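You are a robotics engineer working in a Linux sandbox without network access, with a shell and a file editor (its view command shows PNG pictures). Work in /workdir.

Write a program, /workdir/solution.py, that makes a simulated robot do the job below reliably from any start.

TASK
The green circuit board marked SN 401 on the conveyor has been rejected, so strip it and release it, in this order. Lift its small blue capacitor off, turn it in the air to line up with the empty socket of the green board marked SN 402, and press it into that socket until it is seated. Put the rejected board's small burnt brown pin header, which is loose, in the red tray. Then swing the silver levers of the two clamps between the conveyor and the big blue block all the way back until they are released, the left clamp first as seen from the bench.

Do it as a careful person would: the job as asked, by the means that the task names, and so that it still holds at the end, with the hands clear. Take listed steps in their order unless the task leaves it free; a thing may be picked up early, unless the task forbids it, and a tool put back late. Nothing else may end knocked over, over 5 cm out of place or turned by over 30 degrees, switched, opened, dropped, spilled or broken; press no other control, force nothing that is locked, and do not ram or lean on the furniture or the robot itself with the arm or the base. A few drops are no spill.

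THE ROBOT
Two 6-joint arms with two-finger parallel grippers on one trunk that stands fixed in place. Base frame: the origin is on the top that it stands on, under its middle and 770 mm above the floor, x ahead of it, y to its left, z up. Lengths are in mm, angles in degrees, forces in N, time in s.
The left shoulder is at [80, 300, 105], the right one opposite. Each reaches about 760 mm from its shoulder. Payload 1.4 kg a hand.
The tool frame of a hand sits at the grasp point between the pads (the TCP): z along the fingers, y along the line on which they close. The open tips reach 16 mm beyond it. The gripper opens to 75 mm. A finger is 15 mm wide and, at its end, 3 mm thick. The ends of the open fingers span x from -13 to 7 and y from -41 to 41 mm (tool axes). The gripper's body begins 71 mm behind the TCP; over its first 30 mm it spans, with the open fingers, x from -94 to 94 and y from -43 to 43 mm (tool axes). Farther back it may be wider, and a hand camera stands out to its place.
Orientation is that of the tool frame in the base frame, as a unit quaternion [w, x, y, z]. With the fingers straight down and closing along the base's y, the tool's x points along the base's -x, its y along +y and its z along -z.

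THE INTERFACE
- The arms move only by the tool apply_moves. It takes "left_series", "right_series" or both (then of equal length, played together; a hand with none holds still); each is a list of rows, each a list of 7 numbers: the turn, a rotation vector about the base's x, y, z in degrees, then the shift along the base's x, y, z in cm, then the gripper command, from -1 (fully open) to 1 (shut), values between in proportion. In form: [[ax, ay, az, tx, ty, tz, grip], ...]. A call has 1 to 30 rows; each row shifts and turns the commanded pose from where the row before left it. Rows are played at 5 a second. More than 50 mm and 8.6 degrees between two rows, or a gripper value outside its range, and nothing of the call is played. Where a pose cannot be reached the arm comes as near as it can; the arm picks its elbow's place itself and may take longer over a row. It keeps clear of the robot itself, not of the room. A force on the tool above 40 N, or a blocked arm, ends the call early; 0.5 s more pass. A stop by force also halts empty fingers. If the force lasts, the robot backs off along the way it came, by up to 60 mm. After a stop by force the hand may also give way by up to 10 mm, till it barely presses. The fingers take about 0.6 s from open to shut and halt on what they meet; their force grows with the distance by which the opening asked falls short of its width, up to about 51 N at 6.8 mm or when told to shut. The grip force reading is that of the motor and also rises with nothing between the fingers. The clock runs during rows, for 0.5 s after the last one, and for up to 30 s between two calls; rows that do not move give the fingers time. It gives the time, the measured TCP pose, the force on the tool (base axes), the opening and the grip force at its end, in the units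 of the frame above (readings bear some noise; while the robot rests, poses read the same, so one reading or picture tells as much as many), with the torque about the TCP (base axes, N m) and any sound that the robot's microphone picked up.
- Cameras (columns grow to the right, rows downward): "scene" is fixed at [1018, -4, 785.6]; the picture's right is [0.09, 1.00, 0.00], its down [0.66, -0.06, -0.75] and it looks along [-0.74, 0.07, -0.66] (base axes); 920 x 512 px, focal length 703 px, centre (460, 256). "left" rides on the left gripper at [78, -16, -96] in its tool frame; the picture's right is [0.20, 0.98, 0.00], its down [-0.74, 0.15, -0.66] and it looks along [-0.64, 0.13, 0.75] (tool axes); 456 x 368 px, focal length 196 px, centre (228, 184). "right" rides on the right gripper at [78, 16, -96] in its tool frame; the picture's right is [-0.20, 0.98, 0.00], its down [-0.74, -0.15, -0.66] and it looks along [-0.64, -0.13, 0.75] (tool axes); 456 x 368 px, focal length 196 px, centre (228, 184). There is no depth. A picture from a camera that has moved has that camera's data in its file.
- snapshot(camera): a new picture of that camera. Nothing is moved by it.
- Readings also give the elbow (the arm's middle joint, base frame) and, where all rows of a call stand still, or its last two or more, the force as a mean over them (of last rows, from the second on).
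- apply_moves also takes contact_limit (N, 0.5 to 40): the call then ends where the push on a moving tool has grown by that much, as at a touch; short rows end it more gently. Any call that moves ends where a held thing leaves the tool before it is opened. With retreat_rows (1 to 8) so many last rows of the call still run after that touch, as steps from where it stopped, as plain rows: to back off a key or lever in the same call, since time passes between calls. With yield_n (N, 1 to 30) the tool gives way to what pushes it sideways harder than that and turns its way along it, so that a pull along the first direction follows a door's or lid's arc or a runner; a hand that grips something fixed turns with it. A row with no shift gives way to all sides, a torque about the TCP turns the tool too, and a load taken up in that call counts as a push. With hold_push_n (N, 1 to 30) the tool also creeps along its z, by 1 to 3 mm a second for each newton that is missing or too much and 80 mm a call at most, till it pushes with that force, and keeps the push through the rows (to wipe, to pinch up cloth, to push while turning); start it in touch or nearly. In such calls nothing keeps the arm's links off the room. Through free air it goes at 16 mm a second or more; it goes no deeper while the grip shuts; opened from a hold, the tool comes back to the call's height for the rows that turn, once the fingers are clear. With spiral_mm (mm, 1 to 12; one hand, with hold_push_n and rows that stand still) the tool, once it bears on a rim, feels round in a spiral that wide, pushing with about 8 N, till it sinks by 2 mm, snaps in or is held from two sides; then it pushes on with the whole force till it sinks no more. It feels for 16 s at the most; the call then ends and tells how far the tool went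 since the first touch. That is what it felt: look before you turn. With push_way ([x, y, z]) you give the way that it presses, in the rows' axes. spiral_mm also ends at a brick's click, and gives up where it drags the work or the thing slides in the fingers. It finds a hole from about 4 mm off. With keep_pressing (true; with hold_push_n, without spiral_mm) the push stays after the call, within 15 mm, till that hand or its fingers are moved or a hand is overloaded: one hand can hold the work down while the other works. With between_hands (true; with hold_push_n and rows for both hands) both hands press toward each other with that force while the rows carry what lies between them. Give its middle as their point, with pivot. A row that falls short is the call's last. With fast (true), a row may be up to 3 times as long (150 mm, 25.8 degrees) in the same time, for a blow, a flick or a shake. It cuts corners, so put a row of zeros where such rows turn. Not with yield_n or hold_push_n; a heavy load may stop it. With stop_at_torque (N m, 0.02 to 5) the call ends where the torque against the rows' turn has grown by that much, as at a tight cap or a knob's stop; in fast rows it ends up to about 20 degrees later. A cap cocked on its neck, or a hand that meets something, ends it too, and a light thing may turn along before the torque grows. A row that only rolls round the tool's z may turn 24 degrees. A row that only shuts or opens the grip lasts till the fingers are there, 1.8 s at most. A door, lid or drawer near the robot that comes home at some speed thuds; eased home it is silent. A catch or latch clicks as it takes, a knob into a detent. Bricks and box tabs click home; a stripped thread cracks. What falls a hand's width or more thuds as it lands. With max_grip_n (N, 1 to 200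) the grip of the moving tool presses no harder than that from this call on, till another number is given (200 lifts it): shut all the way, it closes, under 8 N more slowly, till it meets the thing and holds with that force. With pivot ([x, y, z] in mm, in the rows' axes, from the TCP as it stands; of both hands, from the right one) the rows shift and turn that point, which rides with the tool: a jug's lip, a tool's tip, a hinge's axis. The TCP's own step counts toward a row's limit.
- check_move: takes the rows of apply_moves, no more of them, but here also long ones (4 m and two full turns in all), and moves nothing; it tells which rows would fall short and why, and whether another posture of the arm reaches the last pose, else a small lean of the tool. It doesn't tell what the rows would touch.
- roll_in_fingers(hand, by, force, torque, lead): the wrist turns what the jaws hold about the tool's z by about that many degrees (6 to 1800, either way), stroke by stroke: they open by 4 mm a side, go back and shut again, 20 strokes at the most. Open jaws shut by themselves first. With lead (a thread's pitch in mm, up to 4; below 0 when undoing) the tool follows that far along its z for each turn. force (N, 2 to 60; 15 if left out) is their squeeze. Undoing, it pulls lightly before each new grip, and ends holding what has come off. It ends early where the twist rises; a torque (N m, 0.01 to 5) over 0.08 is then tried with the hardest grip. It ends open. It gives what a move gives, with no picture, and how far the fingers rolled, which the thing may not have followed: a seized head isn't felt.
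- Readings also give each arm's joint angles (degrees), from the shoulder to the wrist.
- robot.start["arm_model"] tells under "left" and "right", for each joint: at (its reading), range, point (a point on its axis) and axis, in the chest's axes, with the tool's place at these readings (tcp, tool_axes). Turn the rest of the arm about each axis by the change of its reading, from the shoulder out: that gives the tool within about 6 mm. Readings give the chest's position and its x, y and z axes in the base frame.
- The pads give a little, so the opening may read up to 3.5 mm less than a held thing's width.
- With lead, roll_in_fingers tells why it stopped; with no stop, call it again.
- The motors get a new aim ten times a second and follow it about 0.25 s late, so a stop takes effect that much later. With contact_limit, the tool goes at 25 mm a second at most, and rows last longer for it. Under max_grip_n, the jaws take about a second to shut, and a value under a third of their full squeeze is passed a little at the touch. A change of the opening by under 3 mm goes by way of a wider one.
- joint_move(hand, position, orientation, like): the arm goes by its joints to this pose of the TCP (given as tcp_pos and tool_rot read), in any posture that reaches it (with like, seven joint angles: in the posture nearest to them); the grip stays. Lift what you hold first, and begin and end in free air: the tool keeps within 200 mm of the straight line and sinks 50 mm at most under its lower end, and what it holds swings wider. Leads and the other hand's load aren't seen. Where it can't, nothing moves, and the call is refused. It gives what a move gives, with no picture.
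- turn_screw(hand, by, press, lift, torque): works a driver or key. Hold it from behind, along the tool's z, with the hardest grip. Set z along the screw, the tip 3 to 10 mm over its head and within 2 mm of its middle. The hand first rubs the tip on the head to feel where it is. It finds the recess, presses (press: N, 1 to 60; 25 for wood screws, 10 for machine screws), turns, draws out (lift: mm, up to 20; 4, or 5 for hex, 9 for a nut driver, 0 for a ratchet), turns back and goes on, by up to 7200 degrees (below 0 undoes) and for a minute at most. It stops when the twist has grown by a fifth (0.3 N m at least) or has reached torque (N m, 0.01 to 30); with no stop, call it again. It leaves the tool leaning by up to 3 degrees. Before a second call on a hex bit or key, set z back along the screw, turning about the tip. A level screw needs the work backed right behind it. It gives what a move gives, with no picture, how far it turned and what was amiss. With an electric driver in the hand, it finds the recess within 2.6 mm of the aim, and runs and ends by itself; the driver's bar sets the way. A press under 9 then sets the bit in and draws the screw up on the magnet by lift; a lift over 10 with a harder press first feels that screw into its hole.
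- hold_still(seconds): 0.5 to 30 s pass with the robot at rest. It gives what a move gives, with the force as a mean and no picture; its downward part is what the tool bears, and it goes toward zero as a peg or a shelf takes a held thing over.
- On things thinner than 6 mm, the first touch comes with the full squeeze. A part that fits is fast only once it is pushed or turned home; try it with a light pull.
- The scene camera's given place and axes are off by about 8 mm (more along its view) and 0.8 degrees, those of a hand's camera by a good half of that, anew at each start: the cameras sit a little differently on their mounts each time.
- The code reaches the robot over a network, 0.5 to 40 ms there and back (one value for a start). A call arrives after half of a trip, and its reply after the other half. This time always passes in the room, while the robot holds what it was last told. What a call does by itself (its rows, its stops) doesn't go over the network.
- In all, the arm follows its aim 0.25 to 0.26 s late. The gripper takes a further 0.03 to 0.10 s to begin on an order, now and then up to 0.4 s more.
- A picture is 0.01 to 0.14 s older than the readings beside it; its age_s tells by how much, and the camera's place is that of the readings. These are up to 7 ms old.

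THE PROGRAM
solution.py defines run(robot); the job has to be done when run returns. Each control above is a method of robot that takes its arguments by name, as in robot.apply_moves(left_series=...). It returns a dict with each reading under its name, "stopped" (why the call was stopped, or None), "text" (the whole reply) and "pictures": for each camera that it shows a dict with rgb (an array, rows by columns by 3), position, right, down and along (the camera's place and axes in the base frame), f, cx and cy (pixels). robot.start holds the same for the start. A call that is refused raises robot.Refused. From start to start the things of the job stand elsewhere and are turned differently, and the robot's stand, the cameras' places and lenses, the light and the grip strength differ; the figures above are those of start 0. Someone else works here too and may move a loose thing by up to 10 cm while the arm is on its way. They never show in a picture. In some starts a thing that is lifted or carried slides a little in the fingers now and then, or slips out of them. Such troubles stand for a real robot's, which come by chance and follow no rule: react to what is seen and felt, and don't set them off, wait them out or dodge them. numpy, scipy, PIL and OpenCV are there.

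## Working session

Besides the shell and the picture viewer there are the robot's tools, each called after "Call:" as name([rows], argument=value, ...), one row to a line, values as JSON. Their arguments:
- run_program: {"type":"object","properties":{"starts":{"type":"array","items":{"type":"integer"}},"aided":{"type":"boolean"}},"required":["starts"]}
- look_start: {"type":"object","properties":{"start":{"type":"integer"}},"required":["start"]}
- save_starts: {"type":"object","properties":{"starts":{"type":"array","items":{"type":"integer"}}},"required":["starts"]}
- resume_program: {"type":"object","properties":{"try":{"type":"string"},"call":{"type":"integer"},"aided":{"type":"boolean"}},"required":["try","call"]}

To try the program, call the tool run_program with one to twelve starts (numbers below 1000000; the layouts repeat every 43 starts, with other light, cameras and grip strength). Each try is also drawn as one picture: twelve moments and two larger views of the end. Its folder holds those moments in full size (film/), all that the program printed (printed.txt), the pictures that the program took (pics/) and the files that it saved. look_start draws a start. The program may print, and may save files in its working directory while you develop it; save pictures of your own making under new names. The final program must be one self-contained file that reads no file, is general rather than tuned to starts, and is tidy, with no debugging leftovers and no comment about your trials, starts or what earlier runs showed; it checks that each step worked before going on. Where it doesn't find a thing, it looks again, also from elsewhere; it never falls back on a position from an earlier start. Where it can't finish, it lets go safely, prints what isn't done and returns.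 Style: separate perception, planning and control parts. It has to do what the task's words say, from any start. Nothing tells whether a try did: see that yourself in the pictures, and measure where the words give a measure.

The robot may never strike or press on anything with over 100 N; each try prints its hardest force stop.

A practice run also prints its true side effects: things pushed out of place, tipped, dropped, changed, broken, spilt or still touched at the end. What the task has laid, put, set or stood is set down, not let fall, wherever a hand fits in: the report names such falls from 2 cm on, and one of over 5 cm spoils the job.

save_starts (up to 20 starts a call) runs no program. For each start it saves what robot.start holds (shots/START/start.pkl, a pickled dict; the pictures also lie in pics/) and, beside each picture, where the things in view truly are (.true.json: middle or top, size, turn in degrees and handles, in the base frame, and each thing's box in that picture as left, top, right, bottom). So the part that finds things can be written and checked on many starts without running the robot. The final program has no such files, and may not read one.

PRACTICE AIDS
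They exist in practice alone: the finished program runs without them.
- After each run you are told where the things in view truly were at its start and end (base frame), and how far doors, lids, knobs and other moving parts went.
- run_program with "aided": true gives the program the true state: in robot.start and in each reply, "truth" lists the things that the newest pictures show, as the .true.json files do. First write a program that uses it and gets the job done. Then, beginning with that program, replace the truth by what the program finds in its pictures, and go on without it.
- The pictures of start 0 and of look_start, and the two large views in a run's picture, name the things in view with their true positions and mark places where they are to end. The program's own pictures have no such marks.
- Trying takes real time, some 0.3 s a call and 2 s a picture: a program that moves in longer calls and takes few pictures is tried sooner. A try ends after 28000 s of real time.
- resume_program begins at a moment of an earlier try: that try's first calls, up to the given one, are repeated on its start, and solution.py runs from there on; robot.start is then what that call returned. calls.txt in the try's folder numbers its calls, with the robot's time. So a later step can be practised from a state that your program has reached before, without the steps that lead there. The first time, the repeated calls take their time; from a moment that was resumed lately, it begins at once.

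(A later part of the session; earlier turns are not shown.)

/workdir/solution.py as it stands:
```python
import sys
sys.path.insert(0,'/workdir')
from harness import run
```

Call:
run_program(starts=[83,84,85,86,87], aided=true)

```text
start 83: the program ran to its end; ended at 268 s after 150 calls; force stops 0; side effects: none; picture: runs/035_start83/film.png
truly, at the start (base frame, mm): blue capacitor middle [524.0, 124.0, 174.0], turned -48.0 degrees; board SN 402 socket top [210.0, 81.0, 2.0], turned 114.0 degrees; burnt pin header middle [495.0, 124.0, 162.0], turned -90.0 degrees; reject tray middle [293.0, -131.0, 16.0], turned 71.0 degrees; left swing clamp middle [594.0, 187.0, 199.0], turned to 58.0 degrees (shut 0.0, open 58.0); right swing clamp middle [594.0, 59.0, 198.0], turned to 58.0 degrees (shut 0.0, open 58.0); board carrier middle [524.0, -376.0, 156.0], turned -90.0 degrees; lamp switch middle [280.0, -445.0, 65.0], turned to 0.0 degrees (shut 0.0, open 90.0); board carrier middle [524.0, 124.0, 156.0], turned -90.0 degrees; circuit board middle [524.0, 124.0, 159.0], turned -90.0 degrees; small pin header middle [625.0, -308.0, 165.0], turned -115.0 degrees; small pin header middle [628.0, -332.0, 165.0], turned -68.0 degrees; small pin header middle [631.0, -356.0, 165.0], turned -71.0 degrees; small pin header middle [625.0, -380.0, 165.0], turned -74.0 degrees; main switch middle [205.0, -445.0, 65.0], turned to 90.0 degrees (shut 0.0, open 90.0); small pin header middle [654.0, -312.0, 165.0], turned -77.0 degrees
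truly, at the end (base frame, mm): blue capacitor middle [208.0, 75.0, 13.0], turned -67.0 degrees; board SN 402 socket top [208.0, 75.0, 2.0], turned 113.0 degrees; burnt pin header middle [295.0, -132.0, 10.0], turned -108.0 degrees; reject tray middle [293.0, -131.0, 16.0], turned 71.0 degrees; left swing clamp middle [614.0, 201.0, 199.0], turned to -0.0 degrees (shut 0.0, open 58.0); right swing clamp middle [614.0, 73.0, 198.0], turned to -0.0 degrees (shut 0.0, open 58.0); stop button middle [195.0, -580.0, 60.0], slid to -0.0 (shut 0.0, open 3.0); reverse button middle [195.0, -520.0, 60.0], slid to -0.0 (shut 0.0, open 3.0); forward button middle [195.0, -640.0, 60.0], slid to -0.0 (shut 0.0, open 3.0); main switch middle [205.0, -445.0, 65.0], turned to 90.0 degrees (shut 0.0, open 90.0); lamp switch middle [280.0, -445.0, 65.0], turned to 0.0 degrees (shut 0.0, open 90.0); emergency stop switch middle [215.0, -740.0, 79.0], slid to 0.0 (shut 0.0, open 8.0); board carrier middle [524.0, 659.0, 156.0], turned -90.0 degrees; board carrier middle [524.0, -376.0, 156.0], turned -90.0 degrees
truly, parts that move: left swing clamp turns from 0 (shut) to 58 (open) degrees: 58 at the start, 0 to 58 on the way, -0 at the end; right swing clamp turns from 0 (shut) to 58 (open) degrees: 58 at the start, -0 to 58 on the way, -0 at the end; lamp switch turns from 0 (shut) to 90 (open) degrees: 0 at the start, 0 to 0 on the way, 0 at the end; main switch turns from 0 (shut) to 90 (open) degrees: 90 at the start, 90 to 90 on the way, 90 at the end; measure button slides from 0 (shut) to 3 (open) mm: -0 at the start, -0 to -0 on the way, -0 at the end; stop button slides from 0 (shut) to 3 (open) mm: -0 at the start, -0 to -0 on the way, -0 at the end; reverse button slides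 from 0 (shut) to 3 (open) mm: -0 at the start, -0 to -0 on the way, -0 at the end; forward button slides from 0 (shut) to 3 (open) mm: -0 at the start, -0 to -0 on the way, -0 at the end
All steps are done.
sim 268s cpu 44s views 39

start 84: the program ran to its end; ended at 236 s after 132 calls; force stops 0; side effects: none; picture: runs/035_start84/film.png
truly, at the start (base frame, mm): blue capacitor middle [524.0, 74.0, 174.0], turned -48.0 degrees; board SN 402 socket top [208.0, 170.0, 2.0], turned 167.0 degrees; burnt pin header middle [495.0, 74.0, 162.0], turned -90.0 degrees; reject tray middle [255.0, -1.0, 16.0], turned -169.0 degrees; left swing clamp middle [594.0, 137.0, 199.0], turned to 58.0 degrees (shut 0.0, open 58.0); right swing clamp middle [594.0, 9.0, 198.0], turned to 58.0 degrees (shut 0.0, open 58.0); board carrier middle [524.0, -426.0, 156.0], turned -90.0 degrees; left clamp piston middle [568.0, 142.0, 169.0], slid to 1.6 (shut 0.0, open 4.0); circuit board middle [524.0, 74.0, 159.0], turned -90.0 degrees; board carrier middle [524.0, 74.0, 156.0], turned -90.0 degrees; circuit board middle [208.0, 170.0, 4.0], turned 167.0 degrees; main switch middle [205.0, -495.0, 65.0], turned to 90.0 degrees (shut 0.0, open 90.0); board carrier middle [524.0, 609.0, 156.0], turned -90.0 degrees
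truly, at the end (base frame, mm): blue capacitor middle [213.0, 165.0, 13.0], turned -13.0 degrees; board SN 402 socket top [213.0, 165.0, 2.0], turned 167.0 degrees; burnt pin header middle [255.0, -7.0, 10.0], turned -169.0 degrees; reject tray middle [255.0, -1.0, 16.0], turned -170.0 degrees; left swing clamp middle [614.0, 151.0, 199.0], turned to -0.0 degrees (shut 0.0, open 58.0); right swing clamp middle [614.0, 23.0, 198.0], turned to -0.0 degrees (shut 0.0, open 58.0); main switch middle [205.0, -495.0, 65.0], turned to 90.0 degrees (shut 0.0, open 90.0); stop button middle [195.0, -630.0, 60.0], slid to -0.0 (shut 0.0, open 3.0); forward button middle [195.0, -690.0, 60.0], slid to -0.0 (shut 0.0, open 3.0); emergency stop switch middle [215.0, -790.0, 79.0], slid to 0.0 (shut 0.0, open 8.0); board carrier middle [524.0, 609.0, 156.0], turned -90.0 degrees
truly, parts that move: left swing clamp turns from 0 (shut) to 58 (open) degrees: 58 at the start, -0 to 58 on the way, -0 at the end; right swing clamp turns from 0 (shut) to 58 (open) degrees: 58 at the start, 0 to 58 on the way, -0 at the end; left clamp piston slides from 0 (shut) to 4 (open) mm: 1.6 at the start, -0 to 1.6 on the way, -0 at the end; main switch turns from 0 (shut) to 90 (open) degrees: 90 at the start, 90 to 90 on the way, 90 at the end; left socket contact slides from 0 (shut) to 2 (open) mm: -0 at the start, -0 to -0 on the way, -0 at the end; reverse button slides from 0 (shut) to 3 (open) mm: -0 at the start, -0 to -0 on the way, -0 at the end; stop button slides from 0 (shut) to 3 (open) mm: -0 at the start, -0 to -0 on the way, -0 at the end; forward button slides from 0 (shut) to 3 (open) mm: -0 at the start, -0 to -0 on the way, -0 at the end
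All steps are done.
sim 236s cpu 40s views 35

start 85: the program ran to its end; ended at 255 s after 143 calls; force stops 0; side effects: none; picture: runs/035_start85/film.png
truly, at the start (base frame, mm): blue capacitor middle [524.0, 74.0, 174.0], turned -48.0 degrees; board SN 402 socket top [285.0, 81.0, 2.0], turned 153.0 degrees; burnt pin header middle [495.0, 74.0, 162.0], turned -90.0 degrees; reject tray middle [258.0, -100.0, 16.0], turned -148.0 degrees; left swing clamp middle [594.0, 137.0, 199.0], turned to 58.0 degrees (shut 0.0, open 58.0); right swing clamp middle [594.0, 9.0, 198.0], turned to 58.0 degrees (shut 0.0, open 58.0); board carrier middle [524.0, -426.0, 156.0], turned -90.0 degrees; left clamp piston middle [568.0, 142.0, 169.0], slid to 1.6 (shut 0.0, open 4.0); circuit board middle [524.0, 74.0, 159.0], turned -90.0 degrees; board carrier middle [524.0, 74.0, 156.0], turned -90.0 degrees; circuit board middle [285.0, 81.0, 4.0], turned 153.0 degrees; right clamp piston middle [568.0, 15.0, 169.0], slid to 1.6 (shut 0.0, open 4.0); board carrier middle [524.0, 609.0, 156.0], turned -90.0 degrees
truly, at the end (base frame, mm): blue capacitor middle [288.0, 75.0, 13.0], turned -26.0 degrees; board SN 402 socket top [288.0, 75.0, 2.0], turned 154.0 degrees; burnt pin header middle [256.0, -102.0, 10.0], turned -149.0 degrees; reject tray middle [258.0, -100.0, 16.0], turned -148.0 degrees; left swing clamp middle [614.0, 151.0, 199.0], turned to -0.0 degrees (shut 0.0, open 58.0); right swing clamp middle [614.0, 23.0, 198.0], turned to 0.0 degrees (shut 0.0, open 58.0); tester lid middle [150.0, 710.0, 94.0], turned to -0.0 degrees (shut 0.0, open 100.0); forward button middle [195.0, -690.0, 60.0], slid to -0.0 (shut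 0.0, open 3.0); test button middle [-2.0, 615.0, 65.0], slid to -0.0 (shut 0.0, open 3.0); emergency stop switch middle [215.0, -790.0, 79.0], slid to 0.0 (shut 0.0, open 8.0); board carrier middle [524.0, 609.0, 156.0], turned -90.0 degrees; tester power switch middle [-5.0, 800.0, 70.0], turned to 0.0 degrees (shut 0.0, open 90.0); board carrier middle [524.0, -426.0, 156.0], turned -90.0 degrees; board tester cord middle [157.0, 936.0, 10.0]
truly, parts that move: left swing clamp turns from 0 (shut) to 58 (open) degrees: 58 at the start, -0 to 58 on the way, -0 at the end; right swing clamp turns from 0 (shut) to 58 (open) degrees: 58 at the start, 0 to 58 on the way, 0 at the end; left clamp piston slides from 0 (shut) to 4 (open) mm: 1.6 at the start, -0 to 1.6 on the way, -0 at the end; right clamp piston slides from 0 (shut) to 4 (open) mm: 1.6 at the start, -0 to 1.6 on the way, -0 at the end; tester lid turns from 0 (shut) to 100 (open) degrees: -0 at the start, -0 to -0 on the way, -0 at the end; tester power switch turns from 0 (shut) to 90 (open) degrees: 0 at the start, 0 to 0 on the way, 0 at the end; test button slides from 0 (shut) to 3 (open) mm: -0 at the start, -0 to -0 on the way, -0 at the end; main switch turns from 0 (shut) to 90 (open) degrees: 90 at the start, 90 to 90 on the way, 90 at the end
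All steps are done.
sim 255s cpu 42s views 42

start 86: the program ran to its end; ended at 235 s after 133 calls; force stops 0; side effects: none; picture: runs/035_start86/film.png
truly, at the start (base frame, mm): blue capacitor middle [524.0, 124.0, 174.0], turned -48.0 degrees; board SN 402 socket top [242.0, 121.0, 2.0], turned 53.0 degrees; burnt pin header middle [495.0, 124.0, 162.0], turned -90.0 degrees; reject tray middle [192.0, -149.0, 16.0], turned -32.0 degrees; left swing clamp middle [594.0, 187.0, 199.0], turned to 58.0 degrees (shut 0.0, open 58.0); right swing clamp middle [594.0, 59.0, 198.0], turned to 58.0 degrees (shut 0.0, open 58.0); board carrier middle [524.0, -376.0, 156.0], turned -90.0 degrees; lamp switch middle [280.0, -445.0, 65.0], turned to 0.0 degrees (shut 0.0, open 90.0); board carrier middle [524.0, 124.0, 156.0], turned -90.0 degrees; circuit board middle [524.0, 124.0, 159.0], turned -90.0 degrees; small pin header middle [625.0, -308.0, 165.0], turned -115.0 degrees; small pin header middle [628.0, -332.0, 165.0], turned -68.0 degrees; circuit board middle [242.0, 121.0, 4.0], turned 53.0 degrees; reverse button middle [195.0, -520.0, 60.0], slid to -0.0 (shut 0.0, open 3.0); stop button middle [195.0, -580.0, 60.0], slid to -0.0 (shut 0.0, open 3.0); board carrier middle [524.0, 659.0, 156.0], turned -90.0 degrees
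truly, at the end (base frame, mm): blue capacitor middle [235.0, 119.0, 13.0], turned -127.0 degrees; board SN 402 socket top [235.0, 119.0, 2.0], turned 52.0 degrees; burnt pin header middle [188.0, -153.0, 10.0], turned 177.0 degrees; reject tray middle [192.0, -149.0, 16.0], turned -32.0 degrees; left swing clamp middle [614.0, 201.0, 199.0], turned to 0.2 degrees (shut 0.0, open 58.0); right swing clamp middle [614.0, 73.0, 198.0], turned to -0.0 degrees (shut 0.0, open 58.0); stop button middle [195.0, -580.0, 60.0], slid to -0.0 (shut 0.0, open 3.0); reverse button middle [195.0, -520.0, 60.0], slid to -0.0 (shut 0.0, open 3.0); forward button middle [195.0, -640.0, 60.0], slid to -0.0 (shut 0.0, open 3.0); main switch middle [205.0, -445.0, 65.0], turned to 90.0 degrees (shut 0.0, open 90.0); tester lid middle [150.0, 760.0, 94.0], turned to -0.0 degrees (shut 0.0, open 100.0); emergency stop switch middle [215.0, -740.0, 79.0], slid to 0.0 (shut 0.0, open 8.0); lamp switch middle [280.0, -445.0, 65.0], turned to 0.0 degrees (shut 0.0, open 90.0); test button middle [-2.0, 665.0, 65.0], slid to -0.0 (shut 0.0, open 3.0); measure button middle [-43.0, -590.0, 41.0], slid to -0.0 (shut 0.0, open 3.0); tester power switch middle [-5.0, 850.0, 70.0], turned to 0.0 degrees (shut 0.0, open 90.0)
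truly, parts that move: left swing clamp turns from 0 (shut) to 58 (open) degrees: 58 at the start, 0.2 to 58 on the way, 0.2 at the end; right swing clamp turns from 0 (shut) to 58 (open) degrees: 58 at the start, -0 to 58 on the way, -0 at the end; lamp switch turns from 0 (shut) to 90 (open) degrees: 0 at the start, 0 to 0 on the way, 0 at the end; reverse button slides from 0 (shut) to 3 (open) mm: -0 at the start, -0 to -0 on the way, -0 at the end; stop button slides from 0 (shut) to 3 (open) mm: -0 at the start, -0 to -0 on the way, -0 at the end; tester lid turns from 0 (shut) to 100 (open) degrees: -0 at the start, -0 to -0 on the way, -0 at the end; test button slides from 0 (shut) to 3 (open) mm: -0 at the start, -0 to -0 on the way, -0 at the end; tester power switch turns from 0 (shut) to 90 (open) degrees: 0 at the start, 0 to 0 on the way, 0 at the end
All steps are done.
sim 235s cpu 35s views 35

start 87: the program ran to its end; ended at 240 s after 134 calls; force stops 0; side effects: none; picture: runs/035_start87/film.png
truly, at the start (base frame, mm): blue capacitor middle [574.0, 24.0, 174.0], turned -48.0 degrees; board SN 402 socket top [282.0, 171.0, 2.0], turned -5.0 degrees; burnt pin header middle [545.0, 24.0, 162.0], turned -90.0 degrees; reject tray middle [248.0, -269.0, 16.0], turned -136.0 degrees; left swing clamp middle [644.0, 87.0, 199.0], turned to 58.0 degrees (shut 0.0, open 58.0); right swing clamp middle [644.0, -41.0, 198.0], turned to 58.0 degrees (shut 0.0, open 58.0); circuit board middle [282.0, 171.0, 4.0], turned -5.0 degrees; board carrier middle [574.0, -476.0, 156.0], turned -90.0 degrees; lamp switch middle [330.0, -545.0, 65.0], turned to 0.0 degrees (shut 0.0, open 90.0); main switch middle [255.0, -545.0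, 65.0], turned to 90.0 degrees (shut 0.0, open 90.0); small pin header middle [675.0, -408.0, 165.0], turned -115.0 degrees; small pin header middle [678.0, -432.0, 165.0], turned -68.0 degrees; board carrier middle [574.0, 559.0, 156.0], turned -90.0 degrees; circuit board middle [574.0, 24.0, 159.0], turned -90.0 degrees; board carrier middle [574.0, 24.0, 156.0], turned -90.0 degrees; small pin header middle [681.0, -456.0, 165.0], turned -71.0 degrees
truly, at the end (base frame, mm): blue capacitor middle [286.0, 165.0, 13.0], turned -5.0 degrees; board SN 402 socket top [286.0, 165.0, 2.0], turned -5.0 degrees; burnt pin header middle [254.0, -276.0, 10.0], turned -135.0 degrees; reject tray middle [248.0, -269.0, 16.0], turned -136.0 degrees; left swing clamp middle [664.0, 101.0, 199.0], turned to -0.0 degrees (shut 0.0, open 58.0); right swing clamp middle [664.0, -27.0, 198.0], turned to -0.0 degrees (shut 0.0, open 58.0); tester lid middle [200.0, 660.0, 94.0], turned to -0.0 degrees (shut 0.0, open 100.0); main switch middle [255.0, -545.0, 65.0], turned to 90.0 degrees (shut 0.0, open 90.0); reverse button middle [245.0, -620.0, 60.0], slid to -0.0 (shut 0.0, open 3.0); test button middle [48.0, 565.0, 65.0], slid to -0.0 (shut 0.0, open 3.0); stop button middle [245.0, -680.0, 60.0], slid to -0.0 (shut 0.0, open 3.0); lamp switch middle [330.0, -545.0, 65.0], turned to 0.0 degrees (shut 0.0, open 90.0); forward button middle [245.0, -740.0, 60.0], slid to -0.0 (shut 0.0, open 3.0); measure button middle [7.0, -690.0, 41.0], slid to -0.0 (shut 0.0, open 3.0); emergency stop switch middle [265.0, -840.0, 79.0], slid to 0.0 (shut 0.0, open 8.0); board carrier middle [574.0, 559.0, 156.0], turned -90.0 degrees
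truly, parts that move: left swing clamp turns from 0 (shut) to 58 (open) degrees: 58 at the start, -0 to 58 on the way, -0 at the end; right swing clamp turns from 0 (shut) to 58 (open) degrees: 58 at the start, -0 to 58 on the way, -0 at the end; lamp switch turns from 0 (shut) to 90 (open) degrees: 0 at the start, 0 to 0 on the way, 0 at the end; main switch turns from 0 (shut) to 90 (open) degrees: 90 at the start, 90 to 90 on the way, 90 at the end; tester lid turns from 0 (shut) to 100 (open) degrees: -0 at the start, -0 to -0 on the way, -0 at the end; test button slides from 0 (shut) to 3 (open) mm: -0 at the start, -0 to -0 on the way, -0 at the end; reverse button slides from 0 (shut) to 3 (open) mm: -0 at the start, -0 to -0 on the way, -0 at the end; stop button slides from 0 (shut) to 3 (open) mm: -0 at the start, -0 to -0 on the way, -0 at the end
All steps are done.
sim 240s cpu 38s views 37
```

```bash
cd /workdir && cp main.py good_4.py && cp main.py solution.py; grep -n "open(\|pickle\|truth\|import " solution.py
```

```text
9:import copy
10:import itertools
11:from collections import namedtuple
12:from dataclasses import dataclass
14:import cv2
15:import numpy as np
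16:from scipy.optimize import least_squares
17:from scipy.spatial.transform import Rotation
```

Call:
run_program(starts=[88,89,90,91,92,93])

```text
start 88: the program ran to its end; ended at 243 s after 136 calls; force stops 0; side effects: none; picture: runs/036_start88/film.png
truly, at the start (base frame, mm): blue capacitor middle [574.0, 124.0, 174.0], turned -48.0 degrees; board SN 402 socket top [287.0, 63.0, 2.0], turned -61.0 degrees; burnt pin header middle [545.0, 124.0, 162.0], turned -90.0 degrees; reject tray middle [315.0, -224.0, 16.0], turned 95.0 degrees; left swing clamp middle [644.0, 187.0, 199.0], turned to 58.0 degrees (shut 0.0, open 58.0); right swing clamp middle [644.0, 59.0, 198.0], turned to 58.0 degrees (shut 0.0, open 58.0); lamp switch middle [330.0, -445.0, 65.0], turned to 0.0 degrees (shut 0.0, open 90.0); board carrier middle [574.0, -376.0, 156.0], turned -90.0 degrees; main switch middle [255.0, -445.0, 65.0], turned to 90.0 degrees (shut 0.0, open 90.0); board carrier middle [574.0, 124.0, 156.0], turned -90.0 degrees; circuit board middle [574.0, 124.0, 159.0], turned -90.0 degrees; small pin header middle [675.0, -308.0, 165.0], turned -115.0 degrees; reverse button middle [245.0, -520.0, 60.0], slid to -0.0 (shut 0.0, open 3.0); small pin header middle [678.0, -332.0, 165.0], turned -68.0 degrees; small pin header middle [681.0, -356.0, 165.0], turned -71.0 degrees; small pin header middle [675.0, -380.0, 165.0], turned -74.0 degrees
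truly, at the end (base frame, mm): blue capacitor middle [288.0, 55.0, 13.0], turned -61.0 degrees; board SN 402 socket top [288.0, 55.0, 2.0], turned -61.0 degrees; burnt pin header middle [316.0, -226.0, 10.0], turned -177.0 degrees; reject tray middle [315.0, -224.0, 16.0], turned 95.0 degrees; left swing clamp middle [664.0, 201.0, 199.0], turned to 0.5 degrees (shut 0.0, open 58.0); right swing clamp middle [664.0, 73.0, 198.0], turned to 0.1 degrees (shut 0.0, open 58.0); stop button middle [245.0, -580.0, 60.0], slid to -0.0 (shut 0.0, open 3.0); reverse button middle [245.0, -520.0, 60.0], slid to -0.0 (shut 0.0, open 3.0); forward button middle [245.0, -640.0, 60.0], slid to -0.0 (shut 0.0, open 3.0); main switch middle [255.0, -445.0, 65.0], turned to 90.0 degrees (shut 0.0, open 90.0); emergency stop switch middle [265.0, -740.0, 79.0], slid to 0.0 (shut 0.0, open 8.0); lamp switch middle [330.0, -445.0, 65.0], turned to 0.0 degrees (shut 0.0, open 90.0); board carrier middle [574.0, -376.0, 156.0], turned -90.0 degrees
truly, parts that move: left swing clamp turns from 0 (shut) to 58 (open) degrees: 58 at the start, 0.5 to 58 on the way, 0.5 at the end; right swing clamp turns from 0 (shut) to 58 (open) degrees: 58 at the start, -0 to 58 on the way, 0.1 at the end; lamp switch turns from 0 (shut) to 90 (open) degrees: 0 at the start, 0 to 0 on the way, 0 at the end; main switch turns from 0 (shut) to 90 (open) degrees: 90 at the start, 90 to 90 on the way, 90 at the end; reverse button slides from 0 (shut) to 3 (open) mm: -0 at the start, -0 to -0 on the way, -0 at the end; stop button slides from 0 (shut) to 3 (open) mm: -0 at the start, -0 to -0 on the way, -0 at the end; right clamp piston slides from 0 (shut) to 4 (open) mm: 1.6 at the start, 1.6 to 1.6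 on the way, 1.6 at the end; forward button slides from 0 (shut) to 3 (open) mm: -0 at the start, -0 to -0 on the way, -0 at the end
All steps are done.

start 89: the program ran to its end; ended at 325 s after 192 calls; force stops 0; side effects: none; picture: runs/036_start89/film.png
truly, at the start (base frame, mm): blue capacitor middle [524.0, 74.0, 174.0], turned -48.0 degrees; board SN 402 socket top [276.0, 47.0, 2.0], turned 130.0 degrees; burnt pin header middle [495.0, 74.0, 162.0], turned -90.0 degrees; reject tray middle [221.0, -294.0, 16.0], turned -111.0 degrees; left swing clamp middle [594.0, 137.0, 199.0], turned to 58.0 degrees (shut 0.0, open 58.0); right swing clamp middle [594.0, 9.0, 198.0], turned to 58.0 degrees (shut 0.0, open 58.0); board carrier middle [524.0, -426.0, 156.0], turned -90.0 degrees; left clamp piston middle [568.0, 142.0, 169.0], slid to 1.6 (shut 0.0, open 4.0); small pin header middle [625.0, -358.0, 165.0], turned -115.0 degrees; lamp switch middle [280.0, -495.0, 65.0], turned to 0.0 degrees (shut 0.0, open 90.0); small pin header middle [628.0, -382.0, 165.0], turned -68.0 degrees; circuit board middle [524.0, 74.0, 159.0], turned -90.0 degrees; board carrier middle [524.0, 74.0, 156.0], turned -90.0 degrees; small pin header middle [631.0, -406.0, 165.0], turned -71.0 degrees; small pin header middle [654.0, -362.0, 165.0], turned -77.0 degrees; small pin header middle [657.0, -386.0, 165.0], turned -80.0 degrees
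truly, at the end (base frame, mm): blue capacitor middle [285.0, 45.0, 13.0], turned -50.0 degrees; board SN 402 socket top [285.0, 45.0, 2.0], turned 130.0 degrees; burnt pin header middle [230.0, -307.0, 10.0], turned -173.0 degrees; reject tray middle [218.0, -297.0, 16.0], turned -111.0 degrees; left swing clamp middle [614.0, 151.0, 199.0], turned to -0.0 degrees (shut 0.0, open 58.0); right swing clamp middle [614.0, 23.0, 198.0], turned to 0.0 degrees (shut 0.0, open 58.0); reverse button middle [195.0, -570.0, 60.0], slid to -0.0 (shut 0.0, open 3.0); main switch middle [205.0, -495.0, 65.0], turned to 90.0 degrees (shut 0.0, open 90.0); stop button middle [195.0, -630.0, 60.0], slid to -0.0 (shut 0.0, open 3.0); lamp switch middle [280.0, -495.0, 65.0], turned to 0.0 degrees (shut 0.0, open 90.0); forward button middle [195.0, -690.0, 60.0], slid to -0.0 (shut 0.0, open 3.0); emergency stop switch middle [215.0, -790.0, 79.0], slid to 0.0 (shut 0.0, open 8.0); board carrier middle [524.0, -426.0, 156.0], turned -90.0 degrees
truly, parts that move: left swing clamp turns from 0 (shut) to 58 (open) degrees: 58 at the start, -0 to 58 on the way, -0 at the end; right swing clamp turns from 0 (shut) to 58 (open) degrees: 58 at the start, -0 to 58 on the way, 0 at the end; left clamp piston slides from 0 (shut) to 4 (open) mm: 1.6 at the start, -0 to 1.6 on the way, -0 at the end; lamp switch turns from 0 (shut) to 90 (open) degrees: 0 at the start, 0 to 0 on the way, 0 at the end; main switch turns from 0 (shut) to 90 (open) degrees: 90 at the start, 90 to 90 on the way, 90 at the end; emergency stop switch slides from 0 (shut) to 8 (open) mm: 0 at the start, 0 to 0 on the way, 0 at the end; measure button slides from 0 (shut) to 3 (open) mm: -0 at the start, -0 to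 -0 on the way, -0 at the end; reverse button slides from 0 (shut) to 3 (open) mm: -0 at the start, -0 to -0 on the way, -0 at the end
All steps are done.

start 90: the program ran to its end; ended at 274 s after 147 calls; force stops 0; side effects: none; picture: runs/036_start90/film.png
truly, at the start (base frame, mm): blue capacitor middle [574.0, 74.0, 174.0], turned -48.0 degrees; board SN 402 socket top [262.0, 141.0, 2.0], turned 149.0 degrees; burnt pin header middle [545.0, 74.0, 162.0], turned -90.0 degrees; reject tray middle [247.0, -155.0, 16.0], turned -159.0 degrees; left swing clamp middle [644.0, 137.0, 199.0], turned to 58.0 degrees (shut 0.0, open 58.0); right swing clamp middle [644.0, 9.0, 198.0], turned to 58.0 degrees (shut 0.0, open 58.0); board carrier middle [574.0, -426.0, 156.0], turned -90.0 degrees; circuit board middle [262.0, 141.0, 4.0], turned 149.0 degrees; main switch middle [255.0, -495.0, 65.0], turned to 90.0 degrees (shut 0.0, open 90.0); left clamp piston middle [618.0, 142.0, 169.0], slid to 1.6 (shut 0.0, open 4.0); small pin header middle [675.0, -358.0, 165.0], turned -115.0 degrees; board carrier middle [574.0, 74.0, 156.0], turned -90.0 degrees; circuit board middle [574.0, 74.0, 159.0], turned -90.0 degrees; small pin header middle [678.0, -382.0, 165.0], turned -68.0 degrees; small pin header middle [681.0, -406.0, 165.0], turned -71.0 degrees; small pin header middle [675.0, -430.0, 165.0], turned -74.0 degrees
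truly, at the end (base frame, mm): blue capacitor middle [263.0, 135.0, 13.0], turned -31.0 degrees; board SN 402 socket top [262.0, 134.0, 2.0], turned 149.0 degrees; burnt pin header middle [249.0, -161.0, 10.0], turned -160.0 degrees; reject tray middle [247.0, -155.0, 16.0], turned -159.0 degrees; left swing clamp middle [664.0, 151.0, 199.0], turned to 0.0 degrees (shut 0.0, open 58.0); right swing clamp middle [664.0, 23.0, 198.0], turned to 0.1 degrees (shut 0.0, open 58.0); reverse button middle [245.0, -570.0, 60.0], slid to -0.0 (shut 0.0, open 3.0); stop button middle [245.0, -630.0, 60.0], slid to -0.0 (shut 0.0, open 3.0); main switch middle [255.0, -495.0, 65.0], turned to 90.0 degrees (shut 0.0, open 90.0); forward button middle [245.0, -690.0, 60.0], slid to -0.0 (shut 0.0, open 3.0); lamp switch middle [330.0, -495.0, 65.0], turned to 0.0 degrees (shut 0.0, open 90.0); emergency stop switch middle [265.0, -790.0, 79.0], slid to 0.0 (shut 0.0, open 8.0); measure button middle [7.0, -640.0, 41.0], slid to -0.0 (shut 0.0, open 3.0); board carrier middle [574.0, -426.0, 156.0], turned -90.0 degrees
truly, parts that move: left swing clamp turns from 0 (shut) to 58 (open) degrees: 58 at the start, 0 to 58 on the way, 0 at the end; right swing clamp turns from 0 (shut) to 58 (open) degrees: 58 at the start, -0 to 58 on the way, 0.1 at the end; main switch turns from 0 (shut) to 90 (open) degrees: 90 at the start, 90 to 90 on the way, 90 at the end; left clamp piston slides from 0 (shut) to 4 (open) mm: 1.6 at the start, -0 to 1.6 on the way, -0 at the end; reverse button slides from 0 (shut) to 3 (open) mm: -0 at the start, -0 to -0 on the way, -0 at the end; measure button slides from 0 (shut) to 3 (open) mm: -0 at the start, -0 to -0 on the way, -0 at the end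; stop button slides from 0 (shut) to 3 (open) mm: -0 at the start, -0 to -0 on the way, -0 at the end; forward button slides from 0 (shut) to 3 (open) mm: -0 at the start, -0 to -0 on the way, -0 at the end
All steps are done.

start 91: the program ran to its end; ended at 255 s after 137 calls; force stops 0; side effects: none; picture: runs/036_start91/film.png
truly, at the start (base frame, mm): blue capacitor middle [524.0, 74.0, 174.0], turned -48.0 degrees; board SN 402 socket top [227.0, 428.0, 2.0], turned 59.0 degrees; burnt pin header middle [495.0, 74.0, 162.0], turned -90.0 degrees; reject tray middle [266.0, 185.0, 16.0], turned 6.0 degrees; left swing clamp middle [594.0, 137.0, 199.0], turned to 58.0 degrees (shut 0.0, open 58.0); right swing clamp middle [594.0, 9.0, 198.0], turned to 58.0 degrees (shut 0.0, open 58.0); board carrier middle [524.0, -426.0, 156.0], turned -90.0 degrees; left clamp piston middle [568.0, 142.0, 169.0], slid to 1.6 (shut 0.0, open 4.0); circuit board middle [227.0, 428.0, 4.0], turned 59.0 degrees; circuit board middle [524.0, 74.0, 159.0], turned -90.0 degrees; board carrier middle [524.0, 74.0, 156.0], turned -90.0 degrees; board carrier middle [524.0, 609.0, 156.0], turned -90.0 degrees
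truly, at the end (base frame, mm): blue capacitor middle [234.0, 427.0, 13.0], turned 58.0 degrees; board SN 402 socket top [234.0, 427.0, 2.0], turned 58.0 degrees; burnt pin header middle [268.0, 184.0, 10.0], turned -175.0 degrees; reject tray middle [266.0, 185.0, 16.0], turned 6.0 degrees; left swing clamp middle [614.0, 151.0, 199.0], turned to -0.0 degrees (shut 0.0, open 58.0); right swing clamp middle [614.0, 23.0, 198.0], turned to 0.2 degrees (shut 0.0, open 58.0); tester lid middle [150.0, 710.0, 94.0], turned to -0.0 degrees (shut 0.0, open 100.0); stop button middle [195.0, -630.0, 60.0], slid to -0.0 (shut 0.0, open 3.0); forward button middle [195.0, -690.0, 60.0], slid to -0.0 (shut 0.0, open 3.0); test button middle [-2.0, 615.0, 65.0], slid to -0.0 (shut 0.0, open 3.0); emergency stop switch middle [215.0, -790.0, 79.0], slid to 0.0 (shut 0.0, open 8.0); circuit board middle [234.0, 427.0, 4.0], turned 58.0 degrees; tester power switch middle [-5.0, 800.0, 70.0], turned to 0.0 degrees (shut 0.0, open 90.0); board carrier middle [524.0, 609.0, 156.0], turned -90.0 degrees; board tester cord middle [157.0, 936.0, 10.0]
truly, parts that move: left swing clamp turns from 0 (shut) to 58 (open) degrees: 58 at the start, -0 to 58 on the way, -0 at the end; right swing clamp turns from 0 (shut) to 58 (open) degrees: 58 at the start, -0 to 58 on the way, 0.2 at the end; left clamp piston slides from 0 (shut) to 4 (open) mm: 1.6 at the start, -0 to 1.6 on the way, -0 at the end; tester lid turns from 0 (shut) to 100 (open) degrees: -0 at the start, -0 to -0 on the way, -0 at the end; test button slides from 0 (shut) to 3 (open) mm: -0 at the start, -0 to -0 on the way, -0 at the end; tester power switch turns from 0 (shut) to 90 (open) degrees: 0 at the start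, 0 to 0 on the way, 0 at the end; main switch turns from 0 (shut) to 90 (open) degrees: 90 at the start, 90 to 90 on the way, 90 at the end; lamp switch turns from 0 (shut) to 90 (open) degrees: 0 at the start, 0 to 0 on the way, 0 at the end
All steps are done.

start 92: the program ran to its end; ended at 243 s after 136 calls; force stops 0; side effects: none; picture: runs/036_start92/film.png
truly, at the start (base frame, mm): blue capacitor middle [574.0, 24.0, 174.0], turned -48.0 degrees; board SN 402 socket top [331.0, 223.0, 2.0], turned 132.0 degrees; burnt pin header middle [545.0, 24.0, 162.0], turned -90.0 degrees; reject tray middle [259.0, -116.0, 16.0], turned 35.0 degrees; left swing clamp middle [644.0, 87.0, 199.0], turned to 58.0 degrees (shut 0.0, open 58.0); right swing clamp middle [644.0, -41.0, 198.0], turned to 58.0 degrees (shut 0.0, open 58.0); circuit board middle [331.0, 223.0, 4.0], turned 132.0 degrees; left socket contact middle [348.0, 204.0, 4.0], slid to -0.0 (shut 0.0, open 2.0); board carrier middle [574.0, -476.0, 156.0], turned -90.0 degrees; left clamp piston middle [618.0, 92.0, 169.0], slid to 1.6 (shut 0.0, open 4.0); board carrier middle [574.0, 559.0, 156.0], turned -90.0 degrees; circuit board middle [574.0, 24.0, 159.0], turned -90.0 degrees; board carrier middle [574.0, 24.0, 156.0], turned -90.0 degrees; right clamp piston middle [618.0, -35.0, 169.0], slid to 1.6 (shut 0.0, open 4.0); tester lid middle [200.0, 660.0, 94.0], turned to -0.0 degrees (shut 0.0, open 100.0); test button middle [48.0, 565.0, 65.0], slid to -0.0 (shut 0.0, open 3.0)
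truly, at the end (base frame, mm): blue capacitor middle [341.0, 222.0, 13.0], turned -48.0 degrees; board SN 402 socket top [341.0, 221.0, 2.0], turned 132.0 degrees; burnt pin header middle [261.0, -118.0, 10.0], turned -141.0 degrees; reject tray middle [259.0, -116.0, 16.0], turned 35.0 degrees; left swing clamp middle [664.0, 101.0, 199.0], turned to 0.1 degrees (shut 0.0, open 58.0); right swing clamp middle [664.0, -27.0, 198.0], turned to 0.1 degrees (shut 0.0, open 58.0); tester lid middle [200.0, 660.0, 94.0], turned to -0.0 degrees (shut 0.0, open 100.0); reverse button middle [245.0, -620.0, 60.0], slid to -0.0 (shut 0.0, open 3.0); test button middle [48.0, 565.0, 65.0], slid to -0.0 (shut 0.0, open 3.0); stop button middle [245.0, -680.0, 60.0], slid to -0.0 (shut 0.0, open 3.0); forward button middle [245.0, -740.0, 60.0], slid to -0.0 (shut 0.0, open 3.0); tester power switch middle [45.0, 750.0, 70.0], turned to 0.0 degrees (shut 0.0, open 90.0); measure button middle [7.0, -690.0, 41.0], slid to -0.0 (shut 0.0, open 3.0); emergency stop switch middle [265.0, -840.0, 79.0], slid to 0.0 (shut 0.0, open 8.0); board tester cord middle [207.0, 886.0, 10.0]; board carrier middle [574.0, 559.0, 156.0], turned -90.0 degrees
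truly, parts that move: left swing clamp turns from 0 (shut) to 58 (open) degrees: 58 at the start, 0.1 to 58 on the way, 0.1 at the end; right swing clamp turns from 0 (shut) to 58 (open) degrees: 58 at the start, -0 to 58 on the way, 0.1 at the end; left socket contact slides from 0 (shut) to 2 (open) mm: -0 at the start, -0 to -0 on the way, -0 at the end; left clamp piston slides from 0 (shut) to 4 (open) mm: 1.6 at the start, -0 to 1.6 on the way, -0 at the end; right clamp piston slides from 0 (shut) to 4 (open) mm: 1.6 at the start, -0 to 1.6 on the way, -0 at the end; tester lid turns from 0 (shut) to 100 (open) degrees: -0 at the start, -0 to -0 on the way, -0 at the end; test button slides from 0 (shut) to 3 (open) mm: -0 at the start, -0 to -0 on the way, -0 at the end; tester power switch turns from 0 (shut) to 90 (open) degrees: 0 at the start, 0 to 0 on the way, 0 at the end
All steps are done.

start 93: the program ran to its end; ended at 283 s after 152 calls; force stops 0; side effects: none; picture: runs/036_start93/film.png
truly, at the start (base frame, mm): blue capacitor middle [524.0, 74.0, 174.0], turned -48.0 degrees; board SN 402 socket top [209.0, 142.0, 2.0], turned -1.0 degrees; burnt pin header middle [495.0, 74.0, 162.0], turned -90.0 degrees; reject tray middle [272.0, -89.0, 16.0], turned 37.0 degrees; left swing clamp middle [594.0, 137.0, 199.0], turned to 58.0 degrees (shut 0.0, open 58.0); right swing clamp middle [594.0, 9.0, 198.0], turned to 58.0 degrees (shut 0.0, open 58.0); board carrier middle [524.0, -426.0, 156.0], turned -90.0 degrees; left clamp piston middle [568.0, 142.0, 169.0], slid to 1.6 (shut 0.0, open 4.0); left socket contact middle [524.0, 100.0, 159.0], slid to -0.0 (shut 0.0, open 2.0); circuit board middle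 [524.0, 74.0, 159.0], turned -90.0 degrees; board carrier middle [524.0, 74.0, 156.0], turned -90.0 degrees; circuit board middle [209.0, 142.0, 4.0], turned -1.0 degrees; right clamp piston middle [568.0, 15.0, 169.0], slid to 1.6 (shut 0.0, open 4.0); board carrier middle [524.0, 609.0, 156.0], turned -90.0 degrees
truly, at the end (base frame, mm): blue capacitor middle [215.0, 137.0, 13.0], turned -1.0 degrees; board SN 402 socket top [215.0, 137.0, 2.0], turned -1.0 degrees; burnt pin header middle [272.0, -94.0, 10.0], turned -142.0 degrees; reject tray middle [272.0, -89.0, 16.0], turned 37.0 degrees; left swing clamp middle [614.0, 151.0, 199.0], turned to -0.0 degrees (shut 0.0, open 58.0); right swing clamp middle [614.0, 23.0, 198.0], turned to 0.3 degrees (shut 0.0, open 58.0); stop button middle [195.0, -630.0, 60.0], slid to -0.0 (shut 0.0, open 3.0); tester lid middle [150.0, 710.0, 94.0], turned to -0.0 degrees (shut 0.0, open 100.0); forward button middle [195.0, -690.0, 60.0], slid to -0.0 (shut 0.0, open 3.0); test button middle [-2.0, 615.0, 65.0], slid to -0.0 (shut 0.0, open 3.0); emergency stop switch middle [215.0, -790.0, 79.0], slid to 0.0 (shut 0.0, open 8.0); tester power switch middle [-5.0, 800.0, 70.0], turned to 0.0 degrees (shut 0.0, open 90.0); board carrier middle [524.0, 609.0, 156.0], turned -90.0 degrees; board carrier middle [524.0, -426.0, 156.0], turned -90.0 degrees; board tester cord middle [157.0, 936.0, 10.0]
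truly, parts that move: left swing clamp turns from 0 (shut) to 58 (open) degrees: 58 at the start, -0 to 58 on the way, -0 at the end; right swing clamp turns from 0 (shut) to 58 (open) degrees: 58 at the start, -0 to 58 on the way, 0.3 at the end; left clamp piston slides from 0 (shut) to 4 (open) mm: 1.6 at the start, -0 to 1.6 on the way, -0 at the end; left socket contact slides from 0 (shut) to 2 (open) mm: -0 at the start, -0 to -0 on the way, -0 at the end; right clamp piston slides from 0 (shut) to 4 (open) mm: 1.6 at the start, -0 to 1.6 on the way, -0 at the end; tester lid turns from 0 (shut) to 100 (open) degrees: -0 at the start, -0 to -0 on the way, -0 at the end; test button slides from 0 (shut) to 3 (open) mm: -0 at the start, -0 to -0 on the way, -0 at the end; tester power switch turns from 0 (shut) to 90 (open) degrees: 0 at the start, 0 to 0 on the way, 0 at the end
Trying again: the burnt pin header is not where it was.
All steps are done.
```

```bash
cd /workdir && cmp solution.py good_4.py && echo same
```

```text
same
```

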